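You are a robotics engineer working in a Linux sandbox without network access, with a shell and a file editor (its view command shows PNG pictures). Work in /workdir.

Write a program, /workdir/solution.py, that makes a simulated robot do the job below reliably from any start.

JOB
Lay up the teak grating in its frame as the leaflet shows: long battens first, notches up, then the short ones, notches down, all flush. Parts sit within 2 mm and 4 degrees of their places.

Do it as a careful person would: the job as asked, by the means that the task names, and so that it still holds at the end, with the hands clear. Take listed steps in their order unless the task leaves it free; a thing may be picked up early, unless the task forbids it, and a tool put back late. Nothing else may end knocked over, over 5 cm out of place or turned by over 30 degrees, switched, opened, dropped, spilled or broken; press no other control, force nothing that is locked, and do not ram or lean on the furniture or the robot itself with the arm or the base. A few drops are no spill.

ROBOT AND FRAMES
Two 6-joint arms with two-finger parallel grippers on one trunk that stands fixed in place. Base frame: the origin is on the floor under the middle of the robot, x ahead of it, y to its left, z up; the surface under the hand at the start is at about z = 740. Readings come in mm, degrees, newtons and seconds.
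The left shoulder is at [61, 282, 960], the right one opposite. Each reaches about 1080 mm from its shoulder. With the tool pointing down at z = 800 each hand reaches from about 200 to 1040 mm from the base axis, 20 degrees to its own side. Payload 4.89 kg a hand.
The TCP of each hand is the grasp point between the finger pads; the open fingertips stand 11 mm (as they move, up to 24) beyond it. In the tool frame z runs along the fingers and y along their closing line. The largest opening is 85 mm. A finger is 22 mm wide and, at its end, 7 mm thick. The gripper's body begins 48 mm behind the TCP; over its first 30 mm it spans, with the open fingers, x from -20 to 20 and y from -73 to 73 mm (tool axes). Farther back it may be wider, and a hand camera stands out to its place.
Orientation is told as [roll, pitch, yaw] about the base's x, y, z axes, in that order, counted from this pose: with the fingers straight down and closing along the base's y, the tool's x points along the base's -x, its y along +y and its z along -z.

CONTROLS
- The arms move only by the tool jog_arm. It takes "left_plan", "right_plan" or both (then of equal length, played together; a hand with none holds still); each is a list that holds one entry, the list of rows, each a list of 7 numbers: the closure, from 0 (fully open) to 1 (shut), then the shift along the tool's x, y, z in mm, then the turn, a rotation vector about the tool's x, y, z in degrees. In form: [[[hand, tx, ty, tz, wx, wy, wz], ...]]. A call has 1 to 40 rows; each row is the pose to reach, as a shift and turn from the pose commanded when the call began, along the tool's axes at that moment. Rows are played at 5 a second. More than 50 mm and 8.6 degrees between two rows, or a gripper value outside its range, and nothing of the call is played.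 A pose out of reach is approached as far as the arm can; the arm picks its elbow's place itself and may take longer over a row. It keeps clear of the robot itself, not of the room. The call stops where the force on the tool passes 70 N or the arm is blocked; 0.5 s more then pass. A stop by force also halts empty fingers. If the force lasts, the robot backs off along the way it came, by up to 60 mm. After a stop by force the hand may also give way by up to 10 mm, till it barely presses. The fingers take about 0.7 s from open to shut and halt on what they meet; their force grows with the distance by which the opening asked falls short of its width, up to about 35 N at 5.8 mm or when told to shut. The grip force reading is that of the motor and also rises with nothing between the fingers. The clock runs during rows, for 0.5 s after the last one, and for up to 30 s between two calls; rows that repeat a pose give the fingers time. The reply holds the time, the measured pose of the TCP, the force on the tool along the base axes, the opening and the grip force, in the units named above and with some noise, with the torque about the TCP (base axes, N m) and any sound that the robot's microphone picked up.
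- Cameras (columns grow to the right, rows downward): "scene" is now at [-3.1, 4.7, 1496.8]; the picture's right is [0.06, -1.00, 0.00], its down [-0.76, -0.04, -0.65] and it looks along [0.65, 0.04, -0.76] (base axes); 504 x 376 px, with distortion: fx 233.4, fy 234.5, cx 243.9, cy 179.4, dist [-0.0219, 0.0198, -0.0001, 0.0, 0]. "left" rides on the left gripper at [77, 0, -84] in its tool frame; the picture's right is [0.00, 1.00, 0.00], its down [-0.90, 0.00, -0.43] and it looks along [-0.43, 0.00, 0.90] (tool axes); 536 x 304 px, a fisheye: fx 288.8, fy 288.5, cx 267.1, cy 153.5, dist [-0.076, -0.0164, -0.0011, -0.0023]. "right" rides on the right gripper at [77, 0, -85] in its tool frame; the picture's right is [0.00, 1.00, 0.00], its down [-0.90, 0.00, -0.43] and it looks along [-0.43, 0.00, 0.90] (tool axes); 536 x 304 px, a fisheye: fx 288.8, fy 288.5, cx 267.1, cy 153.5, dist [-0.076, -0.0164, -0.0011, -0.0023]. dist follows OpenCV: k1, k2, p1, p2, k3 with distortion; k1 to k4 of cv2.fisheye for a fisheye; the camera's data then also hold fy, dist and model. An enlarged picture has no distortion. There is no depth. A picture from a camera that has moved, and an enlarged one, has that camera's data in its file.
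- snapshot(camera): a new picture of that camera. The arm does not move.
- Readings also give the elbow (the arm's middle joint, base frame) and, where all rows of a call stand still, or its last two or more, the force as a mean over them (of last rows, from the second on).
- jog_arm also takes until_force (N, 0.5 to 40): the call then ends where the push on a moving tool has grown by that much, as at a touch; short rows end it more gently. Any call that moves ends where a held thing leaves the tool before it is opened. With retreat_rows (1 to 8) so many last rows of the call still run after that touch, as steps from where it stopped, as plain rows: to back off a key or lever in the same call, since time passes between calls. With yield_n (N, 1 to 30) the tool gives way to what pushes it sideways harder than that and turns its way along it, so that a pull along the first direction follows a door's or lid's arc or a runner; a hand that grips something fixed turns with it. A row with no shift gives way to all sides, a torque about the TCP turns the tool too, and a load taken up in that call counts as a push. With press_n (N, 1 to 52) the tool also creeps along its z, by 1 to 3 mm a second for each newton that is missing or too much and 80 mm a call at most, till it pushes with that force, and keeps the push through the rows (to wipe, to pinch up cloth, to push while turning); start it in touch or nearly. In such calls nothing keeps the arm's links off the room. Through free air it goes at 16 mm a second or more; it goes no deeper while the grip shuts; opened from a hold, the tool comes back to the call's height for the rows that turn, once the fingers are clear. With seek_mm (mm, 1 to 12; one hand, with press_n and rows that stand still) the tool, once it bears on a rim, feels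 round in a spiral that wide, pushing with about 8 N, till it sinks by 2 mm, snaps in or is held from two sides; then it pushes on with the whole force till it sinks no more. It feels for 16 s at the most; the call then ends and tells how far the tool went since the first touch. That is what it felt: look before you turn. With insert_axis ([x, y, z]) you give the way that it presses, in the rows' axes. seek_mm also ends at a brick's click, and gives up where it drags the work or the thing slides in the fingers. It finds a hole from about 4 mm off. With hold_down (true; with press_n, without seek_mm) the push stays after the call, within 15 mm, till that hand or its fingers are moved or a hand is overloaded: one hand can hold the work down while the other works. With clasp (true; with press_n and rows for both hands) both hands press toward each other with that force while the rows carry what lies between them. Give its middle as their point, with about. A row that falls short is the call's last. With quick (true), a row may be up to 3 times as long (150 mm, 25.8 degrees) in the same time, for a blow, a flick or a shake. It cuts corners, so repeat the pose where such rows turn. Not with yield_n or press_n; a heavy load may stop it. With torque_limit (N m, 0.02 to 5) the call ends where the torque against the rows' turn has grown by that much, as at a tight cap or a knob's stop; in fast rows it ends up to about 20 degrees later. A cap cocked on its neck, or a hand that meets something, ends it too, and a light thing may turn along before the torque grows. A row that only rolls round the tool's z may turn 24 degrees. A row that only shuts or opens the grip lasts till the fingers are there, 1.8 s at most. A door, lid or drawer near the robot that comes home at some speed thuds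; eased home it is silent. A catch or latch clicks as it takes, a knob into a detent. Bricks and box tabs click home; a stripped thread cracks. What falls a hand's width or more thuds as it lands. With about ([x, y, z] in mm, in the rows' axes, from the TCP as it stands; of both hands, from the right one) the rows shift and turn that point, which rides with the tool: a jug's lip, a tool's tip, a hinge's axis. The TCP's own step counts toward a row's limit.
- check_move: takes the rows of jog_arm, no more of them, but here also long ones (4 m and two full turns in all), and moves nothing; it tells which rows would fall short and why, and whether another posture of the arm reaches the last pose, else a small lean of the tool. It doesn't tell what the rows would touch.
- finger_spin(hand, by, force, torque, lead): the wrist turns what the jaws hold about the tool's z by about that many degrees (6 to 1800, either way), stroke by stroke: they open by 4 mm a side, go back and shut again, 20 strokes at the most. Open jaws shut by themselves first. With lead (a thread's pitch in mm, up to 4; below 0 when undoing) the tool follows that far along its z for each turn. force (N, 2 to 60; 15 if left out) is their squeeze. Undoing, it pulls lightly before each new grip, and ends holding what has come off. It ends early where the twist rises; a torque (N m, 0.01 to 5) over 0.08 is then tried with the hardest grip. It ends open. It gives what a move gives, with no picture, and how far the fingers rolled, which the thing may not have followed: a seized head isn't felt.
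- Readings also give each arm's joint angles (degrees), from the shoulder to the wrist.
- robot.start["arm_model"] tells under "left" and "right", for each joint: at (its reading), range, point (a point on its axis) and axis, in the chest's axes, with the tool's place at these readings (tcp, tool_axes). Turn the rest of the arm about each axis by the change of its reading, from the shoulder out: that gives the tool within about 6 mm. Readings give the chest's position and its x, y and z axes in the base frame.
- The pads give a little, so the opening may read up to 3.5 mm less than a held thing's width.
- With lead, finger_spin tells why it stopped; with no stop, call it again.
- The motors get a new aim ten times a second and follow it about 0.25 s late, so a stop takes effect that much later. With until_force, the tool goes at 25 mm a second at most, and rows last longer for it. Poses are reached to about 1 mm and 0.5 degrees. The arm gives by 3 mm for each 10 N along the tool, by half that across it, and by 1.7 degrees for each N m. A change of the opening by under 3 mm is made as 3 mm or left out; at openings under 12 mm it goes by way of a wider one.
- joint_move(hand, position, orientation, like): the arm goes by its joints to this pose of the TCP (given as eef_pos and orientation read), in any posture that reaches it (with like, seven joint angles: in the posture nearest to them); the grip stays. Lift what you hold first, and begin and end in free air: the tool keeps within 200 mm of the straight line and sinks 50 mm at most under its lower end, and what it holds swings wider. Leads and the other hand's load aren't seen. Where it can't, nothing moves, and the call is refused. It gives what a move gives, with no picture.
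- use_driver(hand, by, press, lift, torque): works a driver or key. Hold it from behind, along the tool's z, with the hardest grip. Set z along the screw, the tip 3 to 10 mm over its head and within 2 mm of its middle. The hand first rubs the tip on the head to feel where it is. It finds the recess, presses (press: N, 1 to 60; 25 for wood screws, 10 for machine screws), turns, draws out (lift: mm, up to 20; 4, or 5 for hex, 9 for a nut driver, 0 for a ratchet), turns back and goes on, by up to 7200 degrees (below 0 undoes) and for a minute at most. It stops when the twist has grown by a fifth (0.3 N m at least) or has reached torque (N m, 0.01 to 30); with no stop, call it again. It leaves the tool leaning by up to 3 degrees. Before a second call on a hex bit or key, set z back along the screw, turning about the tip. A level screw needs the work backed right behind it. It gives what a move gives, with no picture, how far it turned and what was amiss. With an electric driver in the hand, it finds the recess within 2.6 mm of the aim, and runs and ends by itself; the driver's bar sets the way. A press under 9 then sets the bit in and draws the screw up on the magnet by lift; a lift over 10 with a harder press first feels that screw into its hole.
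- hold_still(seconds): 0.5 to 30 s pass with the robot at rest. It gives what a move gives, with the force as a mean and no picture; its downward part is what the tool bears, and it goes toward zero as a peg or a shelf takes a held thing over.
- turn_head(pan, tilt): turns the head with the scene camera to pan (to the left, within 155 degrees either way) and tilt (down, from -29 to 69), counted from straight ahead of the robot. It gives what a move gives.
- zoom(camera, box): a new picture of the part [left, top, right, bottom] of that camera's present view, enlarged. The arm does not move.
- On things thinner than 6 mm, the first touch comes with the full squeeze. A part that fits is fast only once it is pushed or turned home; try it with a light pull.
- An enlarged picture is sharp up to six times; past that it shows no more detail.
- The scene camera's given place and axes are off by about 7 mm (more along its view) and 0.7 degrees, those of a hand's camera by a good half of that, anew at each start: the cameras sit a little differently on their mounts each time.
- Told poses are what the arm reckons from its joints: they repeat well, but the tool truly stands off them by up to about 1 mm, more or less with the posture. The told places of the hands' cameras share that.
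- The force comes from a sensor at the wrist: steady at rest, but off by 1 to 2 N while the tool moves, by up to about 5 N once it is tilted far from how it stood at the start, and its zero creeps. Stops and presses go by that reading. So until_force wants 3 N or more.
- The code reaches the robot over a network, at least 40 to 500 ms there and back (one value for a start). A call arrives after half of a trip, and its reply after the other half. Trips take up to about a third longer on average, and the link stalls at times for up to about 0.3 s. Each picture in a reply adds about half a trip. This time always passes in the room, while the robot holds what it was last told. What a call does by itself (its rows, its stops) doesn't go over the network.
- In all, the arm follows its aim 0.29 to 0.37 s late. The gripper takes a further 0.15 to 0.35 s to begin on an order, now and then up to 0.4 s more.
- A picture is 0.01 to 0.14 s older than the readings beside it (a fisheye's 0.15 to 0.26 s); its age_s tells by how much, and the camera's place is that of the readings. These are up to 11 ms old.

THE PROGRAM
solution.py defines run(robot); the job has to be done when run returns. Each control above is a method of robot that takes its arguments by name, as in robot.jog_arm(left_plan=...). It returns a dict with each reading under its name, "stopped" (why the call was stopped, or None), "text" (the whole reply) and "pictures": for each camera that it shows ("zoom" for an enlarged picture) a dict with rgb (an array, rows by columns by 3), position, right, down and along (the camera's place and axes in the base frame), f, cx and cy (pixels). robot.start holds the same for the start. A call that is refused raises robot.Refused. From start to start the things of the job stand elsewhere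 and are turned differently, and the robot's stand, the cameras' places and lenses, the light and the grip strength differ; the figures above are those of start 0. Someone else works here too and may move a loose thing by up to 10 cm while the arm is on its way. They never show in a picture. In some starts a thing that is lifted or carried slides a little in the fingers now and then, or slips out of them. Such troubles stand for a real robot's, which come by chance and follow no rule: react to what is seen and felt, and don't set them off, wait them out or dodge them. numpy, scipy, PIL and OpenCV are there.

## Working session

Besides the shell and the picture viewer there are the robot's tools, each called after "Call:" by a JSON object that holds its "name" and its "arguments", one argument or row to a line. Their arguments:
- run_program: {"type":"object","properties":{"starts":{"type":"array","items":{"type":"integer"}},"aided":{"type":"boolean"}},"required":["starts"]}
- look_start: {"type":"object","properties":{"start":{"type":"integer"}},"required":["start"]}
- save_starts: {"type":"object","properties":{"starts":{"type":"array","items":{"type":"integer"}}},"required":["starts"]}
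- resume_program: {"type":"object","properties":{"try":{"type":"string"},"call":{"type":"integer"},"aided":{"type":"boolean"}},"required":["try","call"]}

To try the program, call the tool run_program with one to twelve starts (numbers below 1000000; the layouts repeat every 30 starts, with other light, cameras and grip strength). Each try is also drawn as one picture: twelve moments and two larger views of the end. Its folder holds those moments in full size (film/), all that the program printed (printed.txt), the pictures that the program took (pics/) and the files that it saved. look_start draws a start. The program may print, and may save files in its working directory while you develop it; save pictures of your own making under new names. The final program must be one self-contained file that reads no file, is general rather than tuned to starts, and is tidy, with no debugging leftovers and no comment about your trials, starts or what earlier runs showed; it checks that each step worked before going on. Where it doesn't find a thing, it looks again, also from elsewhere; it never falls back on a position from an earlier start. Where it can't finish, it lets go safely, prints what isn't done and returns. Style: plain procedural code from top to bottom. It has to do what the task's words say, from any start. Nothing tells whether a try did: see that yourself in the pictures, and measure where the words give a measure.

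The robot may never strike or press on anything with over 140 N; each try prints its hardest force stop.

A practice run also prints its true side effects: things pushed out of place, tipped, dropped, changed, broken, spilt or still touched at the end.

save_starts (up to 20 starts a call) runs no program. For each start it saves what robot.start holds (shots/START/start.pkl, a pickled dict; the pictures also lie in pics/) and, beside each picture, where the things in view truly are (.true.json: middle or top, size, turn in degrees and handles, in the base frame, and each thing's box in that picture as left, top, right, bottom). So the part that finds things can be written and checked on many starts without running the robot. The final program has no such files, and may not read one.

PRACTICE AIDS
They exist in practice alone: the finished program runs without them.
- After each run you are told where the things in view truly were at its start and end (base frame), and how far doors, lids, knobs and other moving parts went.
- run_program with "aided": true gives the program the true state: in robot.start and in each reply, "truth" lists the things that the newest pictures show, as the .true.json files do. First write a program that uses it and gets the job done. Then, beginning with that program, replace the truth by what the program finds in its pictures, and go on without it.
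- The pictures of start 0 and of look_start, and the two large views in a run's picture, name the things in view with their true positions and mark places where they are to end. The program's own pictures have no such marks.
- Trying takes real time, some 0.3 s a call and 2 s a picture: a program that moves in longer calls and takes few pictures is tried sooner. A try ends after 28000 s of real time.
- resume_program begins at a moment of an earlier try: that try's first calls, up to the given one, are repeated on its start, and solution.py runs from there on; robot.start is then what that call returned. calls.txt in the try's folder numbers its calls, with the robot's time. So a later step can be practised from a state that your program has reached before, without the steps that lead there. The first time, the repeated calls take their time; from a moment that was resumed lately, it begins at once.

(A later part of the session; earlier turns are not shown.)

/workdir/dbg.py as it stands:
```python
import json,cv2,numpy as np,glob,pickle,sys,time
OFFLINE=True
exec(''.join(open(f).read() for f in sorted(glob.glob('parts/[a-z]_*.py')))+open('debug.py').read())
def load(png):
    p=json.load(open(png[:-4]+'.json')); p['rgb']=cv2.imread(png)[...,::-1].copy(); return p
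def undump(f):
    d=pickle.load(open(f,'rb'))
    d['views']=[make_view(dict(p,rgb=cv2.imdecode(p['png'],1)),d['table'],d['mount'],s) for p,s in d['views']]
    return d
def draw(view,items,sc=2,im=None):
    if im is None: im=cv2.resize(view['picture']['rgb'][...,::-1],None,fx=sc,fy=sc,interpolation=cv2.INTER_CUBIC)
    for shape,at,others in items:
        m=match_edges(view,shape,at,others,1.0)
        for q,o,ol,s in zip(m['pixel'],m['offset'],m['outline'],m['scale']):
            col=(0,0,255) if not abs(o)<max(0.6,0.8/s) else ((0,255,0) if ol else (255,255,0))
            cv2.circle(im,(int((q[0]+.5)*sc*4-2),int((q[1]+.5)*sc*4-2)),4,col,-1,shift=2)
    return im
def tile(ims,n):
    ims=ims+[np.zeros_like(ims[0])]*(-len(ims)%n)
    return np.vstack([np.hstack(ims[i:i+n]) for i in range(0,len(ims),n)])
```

```bash
cd /workdir && cat parts/d_motion.py
```

```text
# ---------------------------------------------------------------- moving and looking

def told_pose(reply, hand):
    roll, pitch, yaw = reply[hand + "_orientation"]
    return hand_pose(reply[hand + "_eef_pos"], yaw, pitch, roll)


def angles_of(m):
    return Rotation.from_matrix(m[:3, :3] @ HAND_DOWN).as_euler("xyz", degrees=True)


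def play(job, hand, poses, **options):
    """Play one call of poses, keep track of the pose that the hand then aims at, and tell if it ran through."""
    arm = job[hand]
    closure = float(np.clip(1 - arm["opening"] / OPENING, 0, 1))
    rows = [[closure] + parts_of(inverse(arm["aim"]) @ m).tolist() for m in poses]
    reply = job["reply"] = job["robot"].jog_arm(**{hand + "_plan": [rows]}, **options)
    arm["at"] = told_pose(reply, hand)
    miss = parts_of(inverse(poses[-1]) @ arm["at"])
    if reply["stopped"]:
        arm["aim"] = arm["at"]
    elif "press_n" in options or np.abs(miss[:3]).max() > 3 or np.abs(miss[3:]).max() > 2:
        arm["aim"] = arm["at"] @ pose((0, 0, GIVE * options.get("press_n", max(reply[hand + "_wrist_force"][2], 0))))
    else:
        arm["aim"] = poses[-1] @ pose(0.2 * miss[:3], 0.2 * miss[3:])
    if (reply["stopped"] and "as was asked" not in reply["stopped"]) or (not reply["stopped"] and "press_n" not in options and np.abs(miss).max() > 5): log("   !!", hand, round(reply["time"]), arm["at"][:3, 3], miss, reply[hand + "_width"], (reply["stopped"] or "")[:90])  #D
    if "sound" in reply["text"] or "heard" in reply["text"]: log("   ~~", [l for l in reply["text"].splitlines() if "sound" in l or "heard" in l])  #D
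    return not reply["stopped"]


def move(job, hand, *goals, step=40.0, **options):
    """Go through the goals on straight lines, `step` mm a row. Tells whether nothing stopped the hand."""
    poses, last = [], job[hand]["aim"]
    for goal in goals:
        a, b = (np.r_[m[:3, 3], angles_of(m)] for m in (last, goal))
        count = int(np.ceil(max(np.linalg.norm((b - a)[:3]) / step, np.linalg.norm((b - a)[3:]) / 7.5) - 0.01))
        for x in np.linspace(a, b, count + 1)[1:]:
            poses.append(hand_pose(x[:3], x[5], x[4], x[3]))
        last = goal
    poses.append(last)
    return all(play(job, hand, poses[first:first + 20], **options) for first in range(0, len(poses), 20))


def travel(job, hand, goal):
    """Take an empty hand to a pose, over everything that lies on the table."""
    height = job[hand]["top"] + 75
    start = job[hand]["aim"]
    return move(job, hand, *(raised(m, max(0, height - m[2, 3])) for m in (start, goal)), goal)


def grip(job, hand, opening):
    job[hand]["opening"] = opening
    play(job, hand, [job[hand]["aim"]] * 4)


def holding(job, hand):
    """Whether a hand is shut on something as wide as a batten."""
    return job[hand]["opening"] == 0 and SIDE - 4 < job["reply"][hand + "_width"] < 1.5 * SIDE


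def press(job, hand, force):
    """Push down with the fingertips or what they hold, till the force stands."""
    play(job, hand, [job[hand]["aim"]] * 9, press_n=force)


def look(job, hand):
    """A picture from a hand at rest."""
    arm = job[hand]
    picture = job["robot"].snapshot(camera=hand)["pictures"][hand]
    fingers = (gripper_boxes(job["reply"][hand + "_width"]), arm["at"])
    return make_view(picture, arm["table"], arm["mount"], [fingers])


def standpoint(job, hand, ahead, aside, height, yaw=0.0):
    """A pose of the hand so far ahead of the frame's middle, to the hand's own side of it, and above it."""
    return within_reach(hand, hand_pose(job["frame"][:3, 3] + (ahead, SIDE_OF[hand] * aside, height), yaw))


def park(job, hand):
    """Take an empty hand out of the other's way."""
    goal = standpoint(job, hand, -110, 400, 280)
    if np.linalg.norm(goal[:3, 3] - job[hand]["at"][:3, 3]) > 100:
        travel(job, hand, goal)


# ---------------------------------------------------------------- finding the frame and the battens

def spot_frame(job):
    """Find the frame roughly with the scene camera, turning the head where need be."""
    robot, top = job["robot"], job["frame"][2, 3]
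    picture = robot.start["pictures"]["scene"]
    table = table_colour(picture)
    for pan, tilt in ((0, 52), (20, 52), (-20, 52), (0, 42), (0, 62), (0, 52)):
        eye, along = np.array(picture["position"]), np.array(picture["along"])
        if frame_in(job, [make_view(picture, table)], eye + along * (top - eye[2]) / along[2], top):
            return True
        robot.turn_head(pan=pan, tilt=tilt)
        picture = robot.snapshot(camera="scene")["pictures"]["scene"]
    return False


def find_frame(job, hand):
    """Find the frame with an empty hand, from one standpoint after another round its last place."""
    for ahead, aside in ((-70, 0), (20, 0), (-170, 0), (-70, 130), (-70, -60)):
        travel(job, hand, standpoint(job, hand, ahead, aside, 310))
        if frame_in(job, [look(job, hand)], job["frame"][:3, 3], job[hand]["top"]):
            return True
    return False


def calibrate(job, hand):
    """Feel the height of the mat in the empty frame, then find from four sides how the camera sits on the hand."""
    arm, frame = job[hand], job["frame"]
    arm["opening"] = 0.0
    travel(job, hand, standpoint(job, hand, 0, 0, FINGER_TIP + 8))
    move(job, hand, standpoint(job, hand, 0, 0, -12), step=3, until_force=4)
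    top = arm["at"][2, 3] - FINGER_TIP + FRAME_HEIGHT
    arm["opening"] = STRADDLE
    move(job, hand, standpoint(job, hand, 0, 0, 60))
    views = []
    for aside, yaw in ((0, 75), (-100, 0), (100, 0), (0, -75)):
        move(job, hand, standpoint(job, hand, 0, aside, 140, yaw))
        views.append(look(job, hand))
    fits = [fit_pose([view], FRAME, frame, (20, 20, 8, 1, 1, 4), (), (14, 10, 6, 3, 1.6, 1)) for view in views]
    matches = [match_edges(view, FRAME, fit["at"], (), 1.0) for view, fit in zip(views, fits)]
    log(hand, "calibration views", np.array([fit["edges"] for fit in fits]), round(top, 2))  #D
    if min(fit["edges"] for fit in fits) < 0.5 or abs(top - frame[2, 3]) > 12:
        return False

    def errors(x):
        at, mount = pose((x[6], x[7], top), (0, 0, x[8])), pose(x[:3], x[3:6])
        return [edge_errors(view, match, at, view["told"] @ mount) for view, match in zip(views, matches)]

    guess = np.r_[np.zeros(6), fits[0]["at"][:2, 3], heading(fits[0]["at"])]
    x = least_squares(lambda x: np.concatenate(errors(x)), guess, loss="soft_l1").x
    log(hand, "mount", x, np.array([np.percentile(np.abs(e), 75) for e in errors(x)]))  #D
    if max(np.percentile(np.abs(error), 75) for error in errors(x)) > 1.5:
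        return False
    arm["mount"], arm["top"] = pose(x[:3], x[3:6]), top
    job["frame"] = pose((x[6], x[7], top), (0, 0, x[8]))
    return True


def overview(job, hand, shift=0):
    """Four views of the frame and of the table on this hand's side of it. Also notes where the frame is."""
    park(job, OTHER[hand])
    job[hand]["opening"] = STRADDLE
    views = []
    for ahead, aside in ((60, 70), (-110, 70), (-110, 370), (60, 370)):
        travel(job, hand, standpoint(job, hand, ahead - shift / 2, aside - shift, 350 - shift))
        views.append(look(job, hand))
    frame_in(job, views, job["frame"][:3, 3], job[hand]["top"])
    return views


def table_height(job, hand):
    return job[hand]["top"] - FRAME_HEIGHT - MAT


def survey(job, kind, shift=0):
    """Find the loose battens of this kind, on the other side of the frame too if some are missing."""
    job["loose"] = []
    for hand in (HAND_FOR[kind], OTHER[HAND_FOR[kind]]):
        if unfound(job, kind) > 0:
            views = overview(job, hand, shift)
            middle = standpoint(job, hand, 0, 210, 0)[:3, 3]
            log("survey", kind, hand, dump(job, views, kind=kind, middle=middle, top=job[hand]["top"]))  #D
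            note_battens(job, views, kind, middle, table_height(job, hand))
            log("   found", len(job["loose"]), "of", len(LANES[kind]) - len(job["laid"][kind]), truth(job, kind))  #D
```

```bash
cd /workdir && cat parts/e_job.py
```

```text
# ---------------------------------------------------------------- taking a batten

def hold_at(offset, depth):
    """A batten's pose in the tool's axes, held this far from its middle toward the camera, and this deep."""
    return inverse(hand_pose((-offset, 0, SIDE / 2 - depth + FINGER_TIP)))


def hold_for(kind, batten, offset):
    """The hold for a batten as it lies. One that stands on an edge is taken below its widest part."""
    return hold_at(offset, max(DEPTH.values()) if batten["askew"] else DEPTH[kind])


def seat_of(job, hand, kind, lane):
    """A batten's pose in a lane, headed as suits this hand."""
    return facing(flat(job["frame"], job[hand]["top"]) @ PLACES[kind][lane], -45 * SIDE_OF[hand])


def lanes_in_reach(job, hand, kind, hold):
    """The free lanes in which this hand can lay a batten that it holds so."""
    return [lane for lane in free_lanes(job, kind)
            if spare_reach(hand, seat_of(job, hand, kind, lane) @ inverse(hold)) > 20]


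def finger_spots(tool):
    """Points where the tips of the open fingers come down."""
    return carry(tool, np.array([(x, side * (STRADDLE / 2 + y), FINGER_TIP)
                                 for x in (-11, 0, 11) for y in (1, 4, 8) for side in (-1, 1)]))


def on_frame(job, kind, batten):
    """Whether a batten lies on, in or against the frame."""
    return clearance(centre_line(kind, batten["at"]) - (0, 0, 100), [(FRAME["boxes"], job["frame"])]) < SIDE / 2


def can_right(hand, turns):
    """Whether a batten rolled by so many quarter turns gets nearer to upright when this hand passes it on."""
    return turns != 0 and (turns - SIDE_OF[hand]) % 4 != 2


def choose_grasp(job, kind):
    """The best grasp of a loose batten, as (batten, hand, its pose headed away from the camera, offset).

    Battens that lie on the frame or on others come first, then the nearest, so that little is carried over others.
    """
    options = []
    for batten in job["loose"]:
        around, line = solids_round(job, kind, batten), centre_line(kind, batten["at"])
        away = (batten["at"] - job["frame"])[:3, 3]
        tries = [spot for spot in job["tried"] if np.hypot(*(line[:, :2] - spot).T).min() < 12]
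        order = (np.hypot(*away[:2]) / 12 - 2 * away[2] + 5 * len(tries) ** 2
                 + (-70 if on_frame(job, kind, batten) else 80 * (not batten["sure"])))
        for hand, sign, (rank, offset) in product(SIDE_OF, (1, -1), enumerate(OFFSETS[kind])):
            at, turns = batten["at"] @ pose(turn=(0, 0, 90 - 90 * sign)), sign * batten["turns"] % 4
            if SIDE_OF[hand] * away[1] < -130 or abs(heading(at)) > 125:
                continue
            hold = hold_for(kind, batten, offset)
            tool = at @ inverse(hold)
            room = clearance(finger_spots(tool), around)
            wrong_way = turns != 0 and not can_right(hand, turns) and not batten["askew"]
            cost = (order + 8 * rank + 5 * max(0, 5 - room) + 50 * (room < 1) + 30 * wrong_way
                    + 12 * sum(np.hypot(*(tool[:2, 3] - spot)) < 12 for spot in tries)
                    + 100 * (spare_reach(hand, tool) < 10) + 40 * (not lanes_in_reach(job, hand, kind, hold))
                    + abs(heading(at) + 30 * SIDE_OF[hand]) / 40 + 5 * (hand != HAND_FOR[kind]))
            options.append((cost, batten, hand, at, offset))
    return min(options, key=lambda option: option[0])[1:]


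def inspect(job, hand, kind, at, hold, around):
    """Look at a batten from the side and from just above its grasp. Gives it, or None if it can't be taken there."""
    park(job, OTHER[hand])
    job[hand]["opening"] = STRADDLE
    views = []
    for aside, height in ((np.copysign(80, at[1, 0]), 85), (0, 45)):
        travel(job, hand, raised(flat(at, at[2, 3]) @ pose((0, aside, 0)) @ inverse(hold), height))
        views.append(look(job, hand))
    log(kind, hand, round(job["reply"]["time"]), "inspect", at[:3, 3], round(heading(at), 1), "offset", round(-hold[0, 3]), dump(job, views, kind=kind, at=at, around=around, hold=hold, top=job[hand]["top"]))  #D
    batten = fit_batten(views, kind, at, around, table_height(job, hand))
    if batten is None:
        return None
    lying = flat(batten["at"], table_height(job, hand) + SIDE / 2)
    batten["on_table"] = np.abs(centre_line(kind, batten["at"]) - centre_line(kind, lying)).max() < 3
    if batten["on_table"]:
        batten["at"] = lying
    itself = bulk(BATTEN[kind][0]["boxes"]) * (1, 1.6, 1), batten["at"]
    known = around + [itself, (bulk(FRAME["boxes"]), job["frame"])]
    in_the_way = (wood_at(views[-1], finger_spots(batten["at"] @ inverse(hold)), known) > 0.5).sum()
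    if in_the_way > 2: log("      blocked")  #D
    return batten if in_the_way < 3 else None


def close_on(job, hand, at, hold):
    """Come down round a batten with care and grip it. Tells whether it is between the fingers."""
    arm, tool = job[hand], at @ inverse(hold)
    opening, arm["hold"] = arm["opening"], hold
    move(job, hand, tool @ pose((0, 0, -22)))
    move(job, hand, tool, step=5, until_force=8)
    if (inverse(arm["at"]) @ tool)[2, 3] < 4:
        grip(job, hand, 0.0)
        if holding(job, hand):
            return True
    let_go(job, hand, opening)
    return False


def let_go(job, hand, opening=STRADDLE):
    """Stop pushing, open the fingers and draw them back."""
    arm = job[hand]
    move(job, hand, arm["at"])
    grip(job, hand, opening)
    move(job, hand, arm["aim"] @ pose((0, 0, -50)), step=20)


# ---------------------------------------------------------------- carrying a batten

def bring(job, hand, goal):
    """Carry the held batten low over the table to above a pose, turning it about its middle clear of the back."""
    arm = job[hand]
    height = arm["top"] + SIDE / 2 + 20
    start, goal = flat(arm["aim"] @ arm["hold"], height), flat(goal, height)
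    ways = [start, goal]
    if abs(heading(goal) - heading(start)) > 30:
        back = min(start[0, 3], goal[0, 3], job["frame"][0, 3])
        turns = np.linspace(heading(start), heading(goal), 7)
        sides = np.linspace(start[1, 3], goal[1, 3], 7)
        ways[1:1] = [pose((back, side, height), (0, 0, turn)) for side, turn in zip(sides, turns)]
    ways = [way @ inverse(arm["hold"]) for way in ways]
    return (holding(job, hand) and move(job, hand, ways[0], step=15) and move(job, hand, *ways[1:], step=32)
            and holding(job, hand))


def hand_over(job, giver, kind):
    """Pass the held batten to the other hand, each leaning to its own side, which rolls it by a quarter turn."""
    taker, given = OTHER[giver], job[giver]["hold"]
    level = pose(job["frame"][:3, 3] + (-20, 0, 50))
    leaning = {hand: level @ pose(turn=(-45 * SIDE_OF[hand], 0, 0)) for hand in SIDE_OF}
    if not (bring(job, giver, level) and move(job, giver, level @ inverse(given), leaning[giver] @ inverse(given))):
        return False
    taken = hold_at(np.copysign(OFFSETS[kind][0], given[0, 3]), max(DEPTH.values()))
    job[taker]["opening"] = 2 * SIDE
    travel(job, taker, leaning[taker] @ inverse(taken) @ pose((0, 0, -100)))
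    passed = close_on(job, taker, leaning[taker], taken)
    if passed:
        let_go(job, giver, 2 * SIDE)
    free, busy = (giver, taker) if passed else (taker, giver)
    park(job, free)
    move(job, busy, level @ inverse(job[busy]["hold"]))
    return passed


def put_down(job, hand, rest):
    """Lower the held batten at this pose till it rests, and let go. Gives where it lies, or None if it was lost."""
    arm, rest = job[hand], facing(rest, -45 * SIDE_OF[hand])
    if bring(job, hand, rest):
        move(job, hand, flat(rest, table_height(job, hand)) @ inverse(arm["hold"]), step=4, until_force=5)
    at = arm["at"] @ arm["hold"] if holding(job, hand) else None
    let_go(job, hand, 2 * SIDE)
    return at


def rest_on_frame(job):
    """A pose on top of the frame, between two lanes, that both hands reach."""
    rests = [job["frame"] @ pose((x, 0, SIDE / 2), (0, 0, 90)) for x in (20, -20, 60, -60)]
    return max(rests, key=lambda at: min(30, *(spare_reach(hand, at) for hand in SIDE_OF)))


def rest_on_table(job, hand, kind):
    """The nearest pose on this hand's side from which a batten was taken and that is clear; else one on the frame."""
    around = solids_round(job, kind)
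    free = [at for at in job["vacated"]
            if SIDE_OF[hand] * (at - job["frame"])[1, 3] > 0 and clearance(centre_line(kind, at), around) > SIDE + 6]
    return min(free, key=lambda at: np.linalg.norm((at - job["frame"])[:2, 3]), default=rest_on_frame(job))


def set_aside(job, hand, kind, turns):
    """Put down a batten that can't be laid as it is held, rolled toward upright if need be. Tells if that worked."""
    if can_right(hand, turns) and hand_over(job, hand, kind):
        hand, turns = OTHER[hand], (turns - SIDE_OF[hand]) % 4
    crowded = any(on_frame(job, kind, other) for other in job["loose"])
    for_both = turns or not lanes_in_reach(job, hand, kind, job[hand]["hold"])
    at = put_down(job, hand, rest_on_frame(job) if for_both and not crowded else rest_on_table(job, hand, kind))
    log("  set aside", hand, turns, at if at is None else at[:3, 3])  #D
    if at is not None:
        job["loose"].append({"at": flat(at, at[2, 3]), "turns": turns, "askew": False, "sure": True})
    return at is not None


# ---------------------------------------------------------------- laying a batten

def lane_holding(job, hand, kind, batten):
    """The free lane in which this batten already lies, the right way up and nearly flush; or None."""
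    for lane in free_lanes(job, kind):
        seat = seat_of(job, hand, kind, lane)
        gap = centre_line(kind, inverse(seat) @ facing(batten["at"], heading(seat))) - centre_line(kind, np.eye(4))
        if batten["turns"] == 0 and not batten["askew"] and np.abs(gap).max() < 4.5:
            return lane
    return None


def sight(job, hand, kind):
    """See in one picture how the batten sits in the fingers and where the frame is. Gives both fits."""
    arm, views, shape = job[hand], [look(job, hand)], BATTEN[kind][0]
    job["frame"] = flat(job["frame"], arm["top"])
    tag = dump(job, views, kind=kind, at=arm["at"] @ arm["hold"])  #D
    fits = [fit_pose(views, shape, arm["at"] @ pose((slid, 0, 0), (0, droop, 0)) @ arm["hold"],
                     (5, 1, 2, 0.5, 2, 1.5), fixed_wood(job), (10, 5, 2, 1.6, 1) if slid == 0 else (3, 2, 1.6, 1))
            for slid, droop in product((0, 2, -2, 5, -5), (0, 2, -2, 4, -4, 6))]
    batten = max(fits, key=lambda fit: min(fit["edges"], 0.85) + min(fit["cross"], 0.8))
    frame = fit_pose(views, FRAME, job["frame"], (3, 3, 1, 0.3, 0.3, 1),
                     grating(job) + [(shape["boxes"], batten["at"])], (5, 3, 1.6, 1))
    log("  in hand", parts_of(inverse(arm["at"] @ arm["hold"]) @ batten["at"]), "%.2f %.2f" % (batten["edges"], batten["cross"]), "frame", parts_of(inverse(job["frame"]) @ frame["at"]), round(frame["edges"], 2), tag)  #D
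    return batten, frame


def insert(job, hand, kind, goal, sway):
    """Feel the far end into its pocket, then the near end, and push the batten down. Gives its height over its seat."""
    arm = job[hand]

    def tool(near, far, along=0.0, across=0.0):
        tilt = np.degrees((near - far) / LENGTH[kind])
        return goal @ pose((along, across, (near + far) / 2), (0, tilt, 0)) @ inverse(arm["hold"])

    def height():
        return arm["at"][2, 3] - tool(0, 0)[2, 3]

    def show(tag):  #D
        r = job["reply"]; R = goal[:3, :3].T  #D
        log(f"  {tag:6s}", parts_of(inverse(goal) @ arm["at"] @ arm["hold"]), "F", np.round(R @ r[hand + "_wrist_force"], 1), "T", R @ r[hand + "_wrist_torque"], r[hand + "_width"])  #D

    def leverage():
        return goal[:3, 1] @ job["reply"][hand + "_wrist_torque"]

    def load():
        return job["reply"][hand + "_wrist_force"][2]

    if not move(job, hand, tool(35, 35, -SHOWN), tool(35, 35, -2), tool(28, 26, -2), tool(24, 21, -2)):
        return height()
    unloaded = leverage()
    for far, width, rows in ((13, 2.0 * sway, 19), (11, 3.5 * sway, 31)):
        sweep = [tool(21, far - 2 * share, -2, width * np.sin(2 * np.pi * share)) for share in np.linspace(0, 1, rows)]
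        if not play(job, hand, sweep[:1] + sweep + [tool(21, far - 2, -0.5)] * 2) or load() > 10:
            return height()
        show("far %.2f" % (leverage() - unloaded))  #D
        if leverage() > unloaded - 0.17:
            break
    for near, radius in ((17, 0.8 * sway), (15, 1.2 * sway)):
        circle = [tool(near - 3 * min(1, share + 0.5), 11, radius * np.cos(2 * np.pi * share),
                       radius * np.sin(2 * np.pi * share)) for share in np.linspace(0, 1, 13)[1:]]
        if not play(job, hand, circle + [tool(near - 5, 11)] * 3):
            return height()
        show("near")  #D
        if load() < 2:
            break
    press(job, hand, 9)
    show("press")  #D
    for radius in (0.8 * sway, 1.3 * sway):
        if height() > 1.2 and holding(job, hand):
            middle = raised(tool(0, 0), arm["aim"][2, 3] - tool(0, 0)[2, 3])
            circle = [middle @ pose((radius * np.sin(a), radius * np.cos(a), 0)) for a in np.linspace(0, 2 * np.pi, 11)]
            play(job, hand, circle + [middle], press_n=14)
            show("wiggle")  #D
    return height()


def seat(job, hand, kind, lane):
    """Carry the held batten to a lane, feel it in and let go. Tells whether it went in."""
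    arm = job[hand]
    for sway in (1.0, 1.0, 1.4, 1.8):
        over = seat_of(job, hand, kind, lane) @ pose((-SHOWN, 0, 24))
        if not (bring(job, hand, over) and move(job, hand, over @ inverse(arm["hold"]), step=5, until_force=6)):
            return False
        batten, frame = sight(job, hand, kind)
        if frame["edges"] < 0.55:
            if not bring(job, hand, pose((-40, 330 * SIDE_OF[hand], 0)) @ over):
                return False
            find_frame(job, OTHER[hand])
            park(job, OTHER[hand])
            continue
        if batten["edges"] < 0.55 or batten["cross"] < 0.3:
            return False
        arm["hold"], job["frame"] = inverse(arm["at"]) @ batten["at"], flat(frame["at"], arm["top"])
        height = insert(job, hand, kind, facing(frame["at"] @ PLACES[kind][lane], heading(over)), sway)
        # The fingers beside a short batten may come to rest on the long ones before it is all the way down.
        depth = SIDE / 2 + FINGER_TIP - inverse(arm["hold"])[2, 3]
        if holding(job, hand) and height < 2 + (depth if kind == "short" else 0):
            let_go(job, hand)
            return True
        if height > SIDE + 2:
            break
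    return False


def press_home(job, hand, kind, lane):
    """Press on both ends of a batten in its lane with the fingertips. Tells whether both lie flush with the frame."""
    touch = SIDE / 2 + FINGER_TIP
    choices = [(presser, [seat_of(job, presser, kind, lane) @ hand_pose((x, 0, touch)) for x in (end, -end)])
               for end in LENGTH[kind] / 2 - np.array([24, 64]) for presser in (hand, OTHER[hand])]
    hand, spots = max(choices, key=lambda choice: min(10, *(spare_reach(choice[0], spot) for spot in choice[1])))
    park(job, OTHER[hand])
    arm = job[hand]
    arm["opening"] = 0.0
    for force in (18, 30):
        heights = []
        for spot in spots:
            travel(job, hand, raised(spot, 19))
            press(job, hand, force)
            heights.append(arm["at"][2, 3] - spot[2, 3])
        move(job, hand, raised(arm["aim"], 50))
        log("  pressed", hand, np.array(heights), job["reply"][hand + "_width"])  #D
        if -2.5 < min(heights) and max(heights) < 1.3:
            return True
    return False


def handle_one(job, kind):
    """Take a loose batten, and lay it or put it where it can be taken better. Tells whether that went as meant."""
    loose, hand, at, offset = choose_grasp(job, kind)
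    job["loose"] = [other for other in job["loose"] if other is not loose]
    around, hold = solids_round(job, kind), hold_for(kind, loose, offset)
    job["tried"].append((at @ inverse(hold))[:2, 3])
    batten = inspect(job, hand, kind, at, hold, around)
    if batten is None:
        return False
    lane = lane_holding(job, hand, kind, batten)
    if lane is None:
        hold = hold_for(kind, batten, offset)
        room = clearance(finger_spots(batten["at"] @ inverse(hold)), around)
        job[hand]["opening"] = STRADDLE + (8 if batten["askew"] else np.clip(room - 3, 0, 6))
        if not close_on(job, hand, batten["at"], hold):
            return False
        if batten["on_table"]:
            job["vacated"].append(batten["at"])
        crowded = on_frame(job, kind, batten) and any(on_frame(job, kind, other) for other in job["loose"])
        if batten["askew"] or not batten["sure"]:
            return set_aside(job, hand, kind, 0)
        lane = min(lanes_in_reach(job, hand, kind, hold), default=None)
        if batten["turns"] or offset < 0 or crowded or lane is None:
            return set_aside(job, hand, kind, batten["turns"])
        if not seat(job, hand, kind, lane):
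            set_aside(job, hand, kind, 0)
            return False
    if not press_home(job, hand, kind, lane):
        return False
    job["laid"][kind].append(lane)
    return True


def check_laid(job, kind):
    """Look at the grating from above, and free the lanes in which the dark mat shows. Tells whether all are filled."""
    hand = HAND_FOR[kind]
    park(job, OTHER[hand])
    find_frame(job, hand)
    view = look(job, hand)

    def light(at, spots):
        return np.median(sample(view["rgb"], project(view, carry(at, np.array(spots)))[0])[:, 0])

    rail = light(job["frame"], [(side * (FRAME_HALF[0] - 7), y, 0) for side in (-1, 1) for y in LANES["long"]])
    between_notches = [(x, 0, SIDE / 2) for x in np.convolve(NOTCHES[kind], (0.5, 0.5), "valid")]
    log("check", kind, np.array([light(job["frame"] @ at, between_notches) / rail for at in PLACES[kind]]), dump(job, [view], kind=kind))  #D
    job["laid"][kind] = [lane for lane in job["laid"][kind]
                         if light(job["frame"] @ PLACES[kind][lane], between_notches) > 0.65 * rail]
    return not free_lanes(job, kind)


# ---------------------------------------------------------------- the job

def prepare(job):
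    """Find the frame and get both hands' measures on it."""
    if not spot_frame(job):
        return False
    for hand in ("right", "left"):
        park(job, OTHER[hand])
        if not any(find_frame(job, hand) and calibrate(job, hand) for _ in range(3)):
            return False
    return True


def lay_all(job, kind):
    """Lay the battens of one kind, looking for the loose ones anew after any mishap. Tells whether all lie flush."""
    job["loose"], job["tried"] = [], []
    for _ in range(40):
        if not free_lanes(job, kind) and check_laid(job, kind):
            return True
        for shift in (0, 50, 100):
            if not job["loose"]:
                survey(job, kind, shift)
        if not job["loose"]:
            break
        if not handle_one(job, kind):
            job["loose"] = []
    return False


def lay_grating(job):
    if not prepare(job):
        print("The frame wasn't found.")
    elif lay_all(job, "long"):
        lay_all(job, "short")


def clear_hands(job):
    """Put down what is still held, and take both hands away from the work."""
    for hand in SIDE_OF:
        if holding(job, hand):
            put_down(job, hand, rest_on_frame(job))
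        park(job, hand)


def start_job(robot):
    """All that is known during the job. Till the frame is seen, its place is taken to be under the hands."""
    top = TABLE + MAT + FRAME_HEIGHT
    x, y, _ = np.mean([robot.start[hand + "_eef_pos"] for hand in SIDE_OF], 0)
    job = {"robot": robot, "reply": robot.start, "frame": pose((x, y, top), (0, 0, -45)),
           "laid": {"long": [], "short": []}, "loose": [], "tried": [], "vacated": []}
    for hand in SIDE_OF:
        at = told_pose(robot.start, hand)
        job[hand] = {"aim": at, "at": at, "opening": STRADDLE, "mount": np.eye(4), "top": top,
                     "table": table_colour(robot.start["pictures"][hand])}
    return job


def run(robot):
    job = start_job(robot)
    for stage in (lay_grating, clear_hands):
        try:
            stage(job)
        except robot.Refused as refusal:
            print("The robot refused a move:", refusal)
    for kind in LENGTH:
        if free_lanes(job, kind):
            print(f"Not done: {len(free_lanes(job, kind))} of the {kind} battens aren't laid flush.")
```

```bash
cd /workdir && cat t20.py replay.py cases.py t22.py t23.py; ls runs | tail -20; python t20.py runs/022_start131 | head -150
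```

```text
import sys,glob,json,cv2,numpy as np
r=sys.argv[1]
T=[(int(l.split()[0]),float(l.split()[1])) for l in open(r+'/calls.txt') if 'snapshot' in l]
P=[p for p in sorted(glob.glob(r+'/pics/*.png')) if not p.split('/')[-1].startswith('000')]
if len(sys.argv)==2:
    for i,(p,t) in enumerate(zip(P,T)):
        j=json.load(open(p[:-4]+'.json')); print(i,t,p.split('/')[-1],np.round(j['position']).astype(int))
else:
    ims=[]
    for i in map(int,sys.argv[3:]):
        im=cv2.imread(P[i]); cv2.putText(im,f'{i} {T[i][1]:.0f}s',(5,20),0,0.7,(0,255,255),2); ims.append(im)
    n=int(sys.argv[2]); ims+=[ims[0]*0]*(-len(ims)%n)
    cv2.imwrite('view/m.png',np.vstack([np.hstack(ims[i:i+n]) for i in range(0,len(ims),n)]))
exec(open('dbg.py').read())
_d=undump('runs/019_start106/d002.pkl'); _v=_d['views'][0]
CAM2TOOL=inverse(_v['told'])@_v['solids'][0][1]
def open_run(r,frame):
    P=[p for p in sorted(glob.glob(r+'/pics/*.png')) if not p.split('/')[-1].startswith('000')]
    R={'P':P,'table':{h:table_colour(load(f'{r}/pics/000_{h}.png')) for h in SIDE_OF},'mount':{h:np.eye(4) for h in SIDE_OF}}
    for h,idx in (('right',range(1,5)),('left',range(6,10))):
        views=[rview(R,i) for i in idx]
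        fits=[fit_pose([v],FRAME,frame,(20,20,8,1,1,4),(),(14,10,6,3,1.6,1)) for v in views]
        ms=[match_edges(v,FRAME,f['at'],(),1.0) for v,f in zip(views,fits)]
        err=lambda x:np.concatenate([edge_errors(v,m,pose((x[6],x[7],765),(0,0,x[8])),v['told']@pose(x[:3],x[3:6])) for v,m in zip(views,ms)])
        x=least_squares(err,np.r_[np.zeros(6),fits[0]['at'][:2,3],heading(fits[0]['at'])],loss='soft_l1').x
        R['mount'][h]=pose(x[:3],x[3:6])
    return R
def rview(R,i,width=22):
    h='left' if 'left' in R['P'][i] else 'right'
    v=make_view(load(R['P'][i]),R['table'][h],R['mount'][h]); v['solids']=[(gripper_boxes(width),v['told']@CAM2TOOL)]
    return v
exec(open('replay.py').read())
def survey_cases(which):
    """yield name, views, kind, middle, table, job, truths[(x,y,z,yaw)]"""
    if '135' in which:
        frame=pose((705,21.4,765),(0,0,-80.3)); R=open_run('runs/022_start135',frame)
        for i in (54,58,64,68,82,86,90,94,100,104,110,138,142,186,190):
            views=[rview(R,j) for j in range(i,i+4)]; s=1 if 'left' in R['P'][i] else -1
            job={'frame':frame,'laid':{'long':[0,1,2,3],'short':[0,1,2,3]},'loose':[]}
            frame_in(job,views,frame[:3,3],765)
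            yield f'135:{i}',views,'short',frame[:3,3]+(0,210*s,0),740,job,[(709.5,1.4,773,9.6)]
    for r in which:
        if not r.startswith('runs'): continue
        for l in open(r+'/log.txt'):
            if l.startswith('survey'):
                f=l.split()[-1]; d=undump(f'{r}/{f}.pkl'); t=d['truth']; t=t['things'] if isinstance(t,dict) else t
                yield f'{r[5:]}:{f}',d['views'],d['kind'],d['middle'],d.get('top',765)-25,{'frame':d['frame'],'laid':d['laid'],'loose':[]},[(*x['centre'],x['yaw']) for x in t or [] if x['name'].startswith(d['kind'])]
def error(at,truths):
    best=(999,999,999)
    for x,y,z,yaw in truths:
        t=pose((x,y,z),(0,0,yaw)); g=inverse(t)@facing(at,yaw)
        e=(abs(g[0,3]),np.hypot(g[1,3],g[2,3]),abs(heading(g)))
        if e[0]/4+e[1]+2*e[2]<best[0]/4+best[1]+2*best[2]: best=e
    return np.array(best)
exec(open('cases.py').read())
QUIET=True
for name,views,kind,middle,table,job,truths in survey_cases(sys.argv[1:]):
    known = {"dark": fixed_wood(job, ["long"]), "pale": grating(job, kinds=["short"])}
    parts = [(FRAME, job["frame"])] + [(BATTEN["long"][0], at) for _, at in grating(job, kinds=["long"])]
    views = [dict(view, strange=strange_edges(view, parts)) for view in views]
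    for n,guess in enumerate(search(views, kind, middle, table + SIDE / 2 + np.array([0, 13, 25]), known, unfound(job, kind) + (8 if '135' in name else 3))):
        b=fit_batten(views, kind, guess, solids_round(job, kind), table)
        eg=error(guess,truths)
        if b is None:
            if eg[1]<12 and eg[2]<6 and not any(same_place(o['at'],guess,12) for o in job['loose']): print(name,n,'MISS',guess[:3,3],eg,flush=True)
            continue
        e=error(b['at'],truths); f=_LAST[0]; ok=e[0]<10 and e[1]<6 and e[2]<3
        line=centre_line(kind,b['at'])
        pale=np.concatenate([sample(v['pale'],p)[s] for v in views for p,s in [project(v,line)]]).mean()
        print(name,n,kind,'TRUE ' if ok else 'FALSE','on' if on_frame(job,kind,b) else 'off','%.2f %.2f %4d pale %.2f'%(f['edges'],f['cross'],f['merit'],pale),b['at'][:3,3].round(),round(heading(b['at'])),'t',b['turns'],'askew' if b['askew'] else '',e.round(),flush=True)
        if b['sure']: job['loose'].append(b)
exec(open('cases.py').read())
QUIET=True
for r in sys.argv[1:]:
    done=set()
    for name,views,kind,middle,table,job,truths in survey_cases([r]):
        if kind in done: continue
        done.add(kind)
        note_battens(job,views,kind,middle,table); out=[]
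        for b in job['loose']:
            line=centre_line(kind,b['at'])
            out.append(np.concatenate([sample(v['pale'],p)[s&~hidden(v['at'][:3,3],line,v['solids'])] for v in views for p,s in [project(v,line)]]).mean())
        print(name,kind,np.array(out),flush=True)
018_start78
018_start82
018_start87
018_start89
019_start106
019_start91
019_start95
020_start106
020_start113
020_start97
021_start100
021_start104
022_start120
022_start124
022_start126
022_start129
022_start131
022_start133
022_start135
022_start137
0 (3, 4.7) 003_right.png [ 425  102 1160]
1 (8, 15.7) 010_right.png [546  39 991]
2 (10, 19.0) 012_right.png [489 212 991]
3 (12, 21.3) 015_right.png [489  12 991]
4 (14, 24.6) 017_right.png [546 187 991]
5 (17, 31.6) 021_left.png [ 423  108 1160]
6 (22, 42.8) 028_left.png [547  32 989]
7 (24, 46.1) 030_left.png [491   4 989]
8 (26, 48.5) 033_left.png [492 205 990]
9 (28, 51.8) 035_left.png [548 178 989]
10 (30, 55.4) 038_left.png [ 552  180 1200]
11 (32, 57.7) 040_left.png [ 382  180 1200]
12 (34, 60.6) 043_left.png [ 383  479 1200]
13 (36, 62.9) 045_left.png [ 552  480 1200]
14 (38, 69.6) 048_left.png [513 562 936]
15 (40, 71.7) 050_left.png [593 554 895]
16 (63, 118.3) 080_left.png [424  21 964]
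17 (65, 120.2) 083_left.png [430 101 924]
18 (67, 125.1) 085_left.png [ 552  178 1200]
19 (69, 127.4) 088_left.png [ 382  178 1200]
20 (71, 130.3) 090_left.png [ 382  479 1200]
21 (73, 132.6) 092_left.png [ 552  478 1200]
22 (75, 139.6) 095_left.png [348  27 958]
23 (77, 141.6) 097_left.png [355 107 918]
24 (84, 154.1) 105_left.png [521 277 884]
25 (98, 187.3) 123_left.png [450 565 937]
26 (100, 189.5) 125_left.png [530 566 897]
27 (107, 202.1) 133_left.png [562 273 885]
28 (121, 235.1) 150_left.png [645 538 937]
29 (123, 237.2) 152_left.png [724 542 896]
30 (130, 249.9) 160_left.png [602 270 884]
31 (144, 283.2) 176_left.png [580 575 936]
32 (146, 285.3) 178_left.png [661 574 895]
33 (153, 297.1) 186_left.png [642 267 885]
34 (167, 331.3) 202_left.png [ 425  109 1161]
35 (168, 331.9) 203_left.png [ 425  109 1161]
36 (171, 338.4) 206_right.png [ 552   38 1200]
37 (173, 340.7) 208_right.png [ 382   39 1200]
38 (175, 343.6) 211_right.png [ 382 -261 1202]
39 (177, 345.9) 213_right.png [ 552 -261 1201]
40 (179, 352.2) 215_right.png [401 -48 942]
41 (181, 354.3) 217_right.png [ 406 -128  902]
42 (183, 357.7) 219_right.png [ 552   37 1201]
43 (185, 360.1) 221_right.png [ 382   36 1202]
44 (187, 363.0) 224_right.png [ 382 -262 1201]
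45 (189, 365.3) 226_right.png [ 552 -262 1202]
46 (191, 371.0) 228_right.png [ 488 -243  942]
47 (193, 373.1) 230_right.png [ 488 -164  903]
48 (200, 386.1) 238_right.png [432 199 892]
49 (214, 419.1) 253_right.png [ 516 -135  942]
50 (216, 421.2) 255_right.png [ 521 -215  902]
51 (223, 434.3) 263_right.png [429 160 893]
52 (239, 473.2) 280_right.png [360 -52 943]
53 (241, 475.2) 282_right.png [ 366 -132  904]
54 (243, 478.9) 285_right.png [ 553   38 1202]
55 (245, 481.2) 287_right.png [ 382   38 1202]
56 (247, 484.1) 289_right.png [ 382 -262 1201]
57 (249, 486.4) 291_right.png [ 553 -262 1201]
58 (251, 494.6) 293_right.png [ 405 -203  942]
59 (253, 496.6) 295_right.png [ 412 -283  902]
60 (260, 509.9) 303_right.png [426 119 892]
61 (274, 544.0) 318_right.png [ 606 -503  942]
62 (276, 546.1) 320_right.png [ 686 -500  902]
63 (284, 562.6) 329_right.png [422  80 892]
64 (298, 594.5) 344_right.png [400 -48 943]
65 (300, 596.6) 346_right.png [ 406 -129  903]
66 (302, 600.0) 348_right.png [ 555   38 1202]
67 (304, 602.3) 350_right.png [ 384   38 1202]
68 (306, 605.2) 352_right.png [ 385 -262 1202]
69 (308, 607.6) 354_right.png [ 555 -262 1201]
70 (310, 615.6) 356_right.png [421 -47 942]
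71 (312, 617.7) 358_right.png [ 427 -128  902]
72 (319, 630.0) 366_right.png [440  37 892]
73 (327, 645.1) 374_right.png [ 553   38 1201]
74 (329, 647.4) 376_right.png [ 383   38 1201]
75 (331, 650.3) 378_right.png [ 384 -262 1202]
76 (333, 652.7) 380_right.png [ 554 -262 1202]
77 (335, 660.5) 383_right.png [360 -50 941]
78 (337, 662.7) 385_right.png [ 366 -131  902]
79 (339, 666.4) 387_right.png [ 553   37 1201]
80 (341, 668.6) 389_right.png [ 384   37 1202]
81 (343, 671.6) 391_right.png [ 383 -262 1202]
82 (345, 673.8) 393_right.png [ 553 -262 1201]
83 (347, 679.0) 395_right.png [400 -48 943]
84 (349, 681.2) 397_right.png [ 405 -128  903]
85 (351, 684.7) 399_right.png [ 553   38 1201]
86 (353, 687.0) 401_right.png [ 383   38 1201]
87 (355, 690.0) 403_right.png [ 383 -262 1201]
88 (357, 692.2) 405_right.png [ 554 -262 1201]
89 (359, 697.3) 408_right.png [480 -42 942]
90 (361, 699.4) 410_right.png [ 485 -123  902]
91 (372, 718.6) 421_right.png [419 -46 944]
92 (374, 720.7) 423_right.png [ 424 -126  904]
93 (381, 733.8) 430_right.png [439  37 892]
94 (389, 749.0) 439_right.png [ 554   39 1200]
95 (391, 751.3) 441_right.png [ 384   38 1201]
96 (393, 754.1) 443_right.png [ 384 -262 1202]
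97 (395, 756.4) 445_right.png [ 555 -262 1202]
98 (397, 764.2) 447_right.png [360 -49 942]
99 (399, 766.3) 449_right.png [ 364 -129  902]
100 (401, 769.9) 451_right.png [ 554   37 1201]
101 (403, 772.3) 453_right.png [ 384   37 1201]
102 (405, 775.2) 456_right.png [ 383 -262 1202]
103 (407, 777.5) 458_right.png [ 553 -262 1202]
104 (409, 782.5) 460_right.png [520 -40 942]
105 (411, 784.6) 462_right.png [ 524 -120  902]
106 (422, 803.8) 473_right.png [399 -46 944]
107 (424, 805.8) 475_right.png [ 404 -126  904]
108 (426, 809.4) 477_right.png [ 552   37 1202]
109 (428, 811.7) 479_right.png [ 382   36 1202]
110 (430, 814.6) 481_right.png [ 383 -263 1201]
111 (432, 816.9) 484_right.png [ 554 -263 1201]
112 (434, 824.1) 486_right.png [478 -42 942]
113 (436, 826.1) 488_right.png [ 483 -122  902]
114 (447, 846.1) 499_right.png [418 -43 943]
115 (449, 848.2) 501_right.png [ 422 -123  903]
116 (456, 859.8) 508_right.png [439  38 892]
117 (464, 875.0) 517_right.png [ 555   38 1200]
118 (466, 877.3) 519_right.png [ 385   38 1202]
119 (468, 880.2) 521_right.png [ 385 -262 1202]
120 (470, 882.5) 523_right.png [ 556 -262 1201]
121 (472, 887.7) 525_right.png [360 -45 943]
122 (474, 889.8) 527_right.png [ 363 -125  903]
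123 (476, 893.4) 529_right.png [ 554   38 1201]
124 (478, 895.7) 531_right.png [ 384   37 1202]
125 (480, 898.6) 533_right.png [ 384 -262 1202]
126 (482, 900.9) 535_right.png [ 554 -262 1202]
127 (484, 905.8) 538_right.png [520 -38 942]
128 (486, 907.9) 540_right.png [ 524 -119  903]
129 (497, 926.6) 551_right.png [400 -41 945]
130 (499, 928.7) 553_right.png [ 404 -122  905]
131 (506, 940.9) 560_right.png [420  39 893]
132 (520, 973.5) 575_right.png [ 425  109 1163]
133 (521, 974.1) 576_right.png [ 425  108 1163]
```

```bash
cd /workdir && python t20.py runs/022_start131 3 36 37 38 40 41 53 71 72 90 93 130 131
```

```text
(no output)
```

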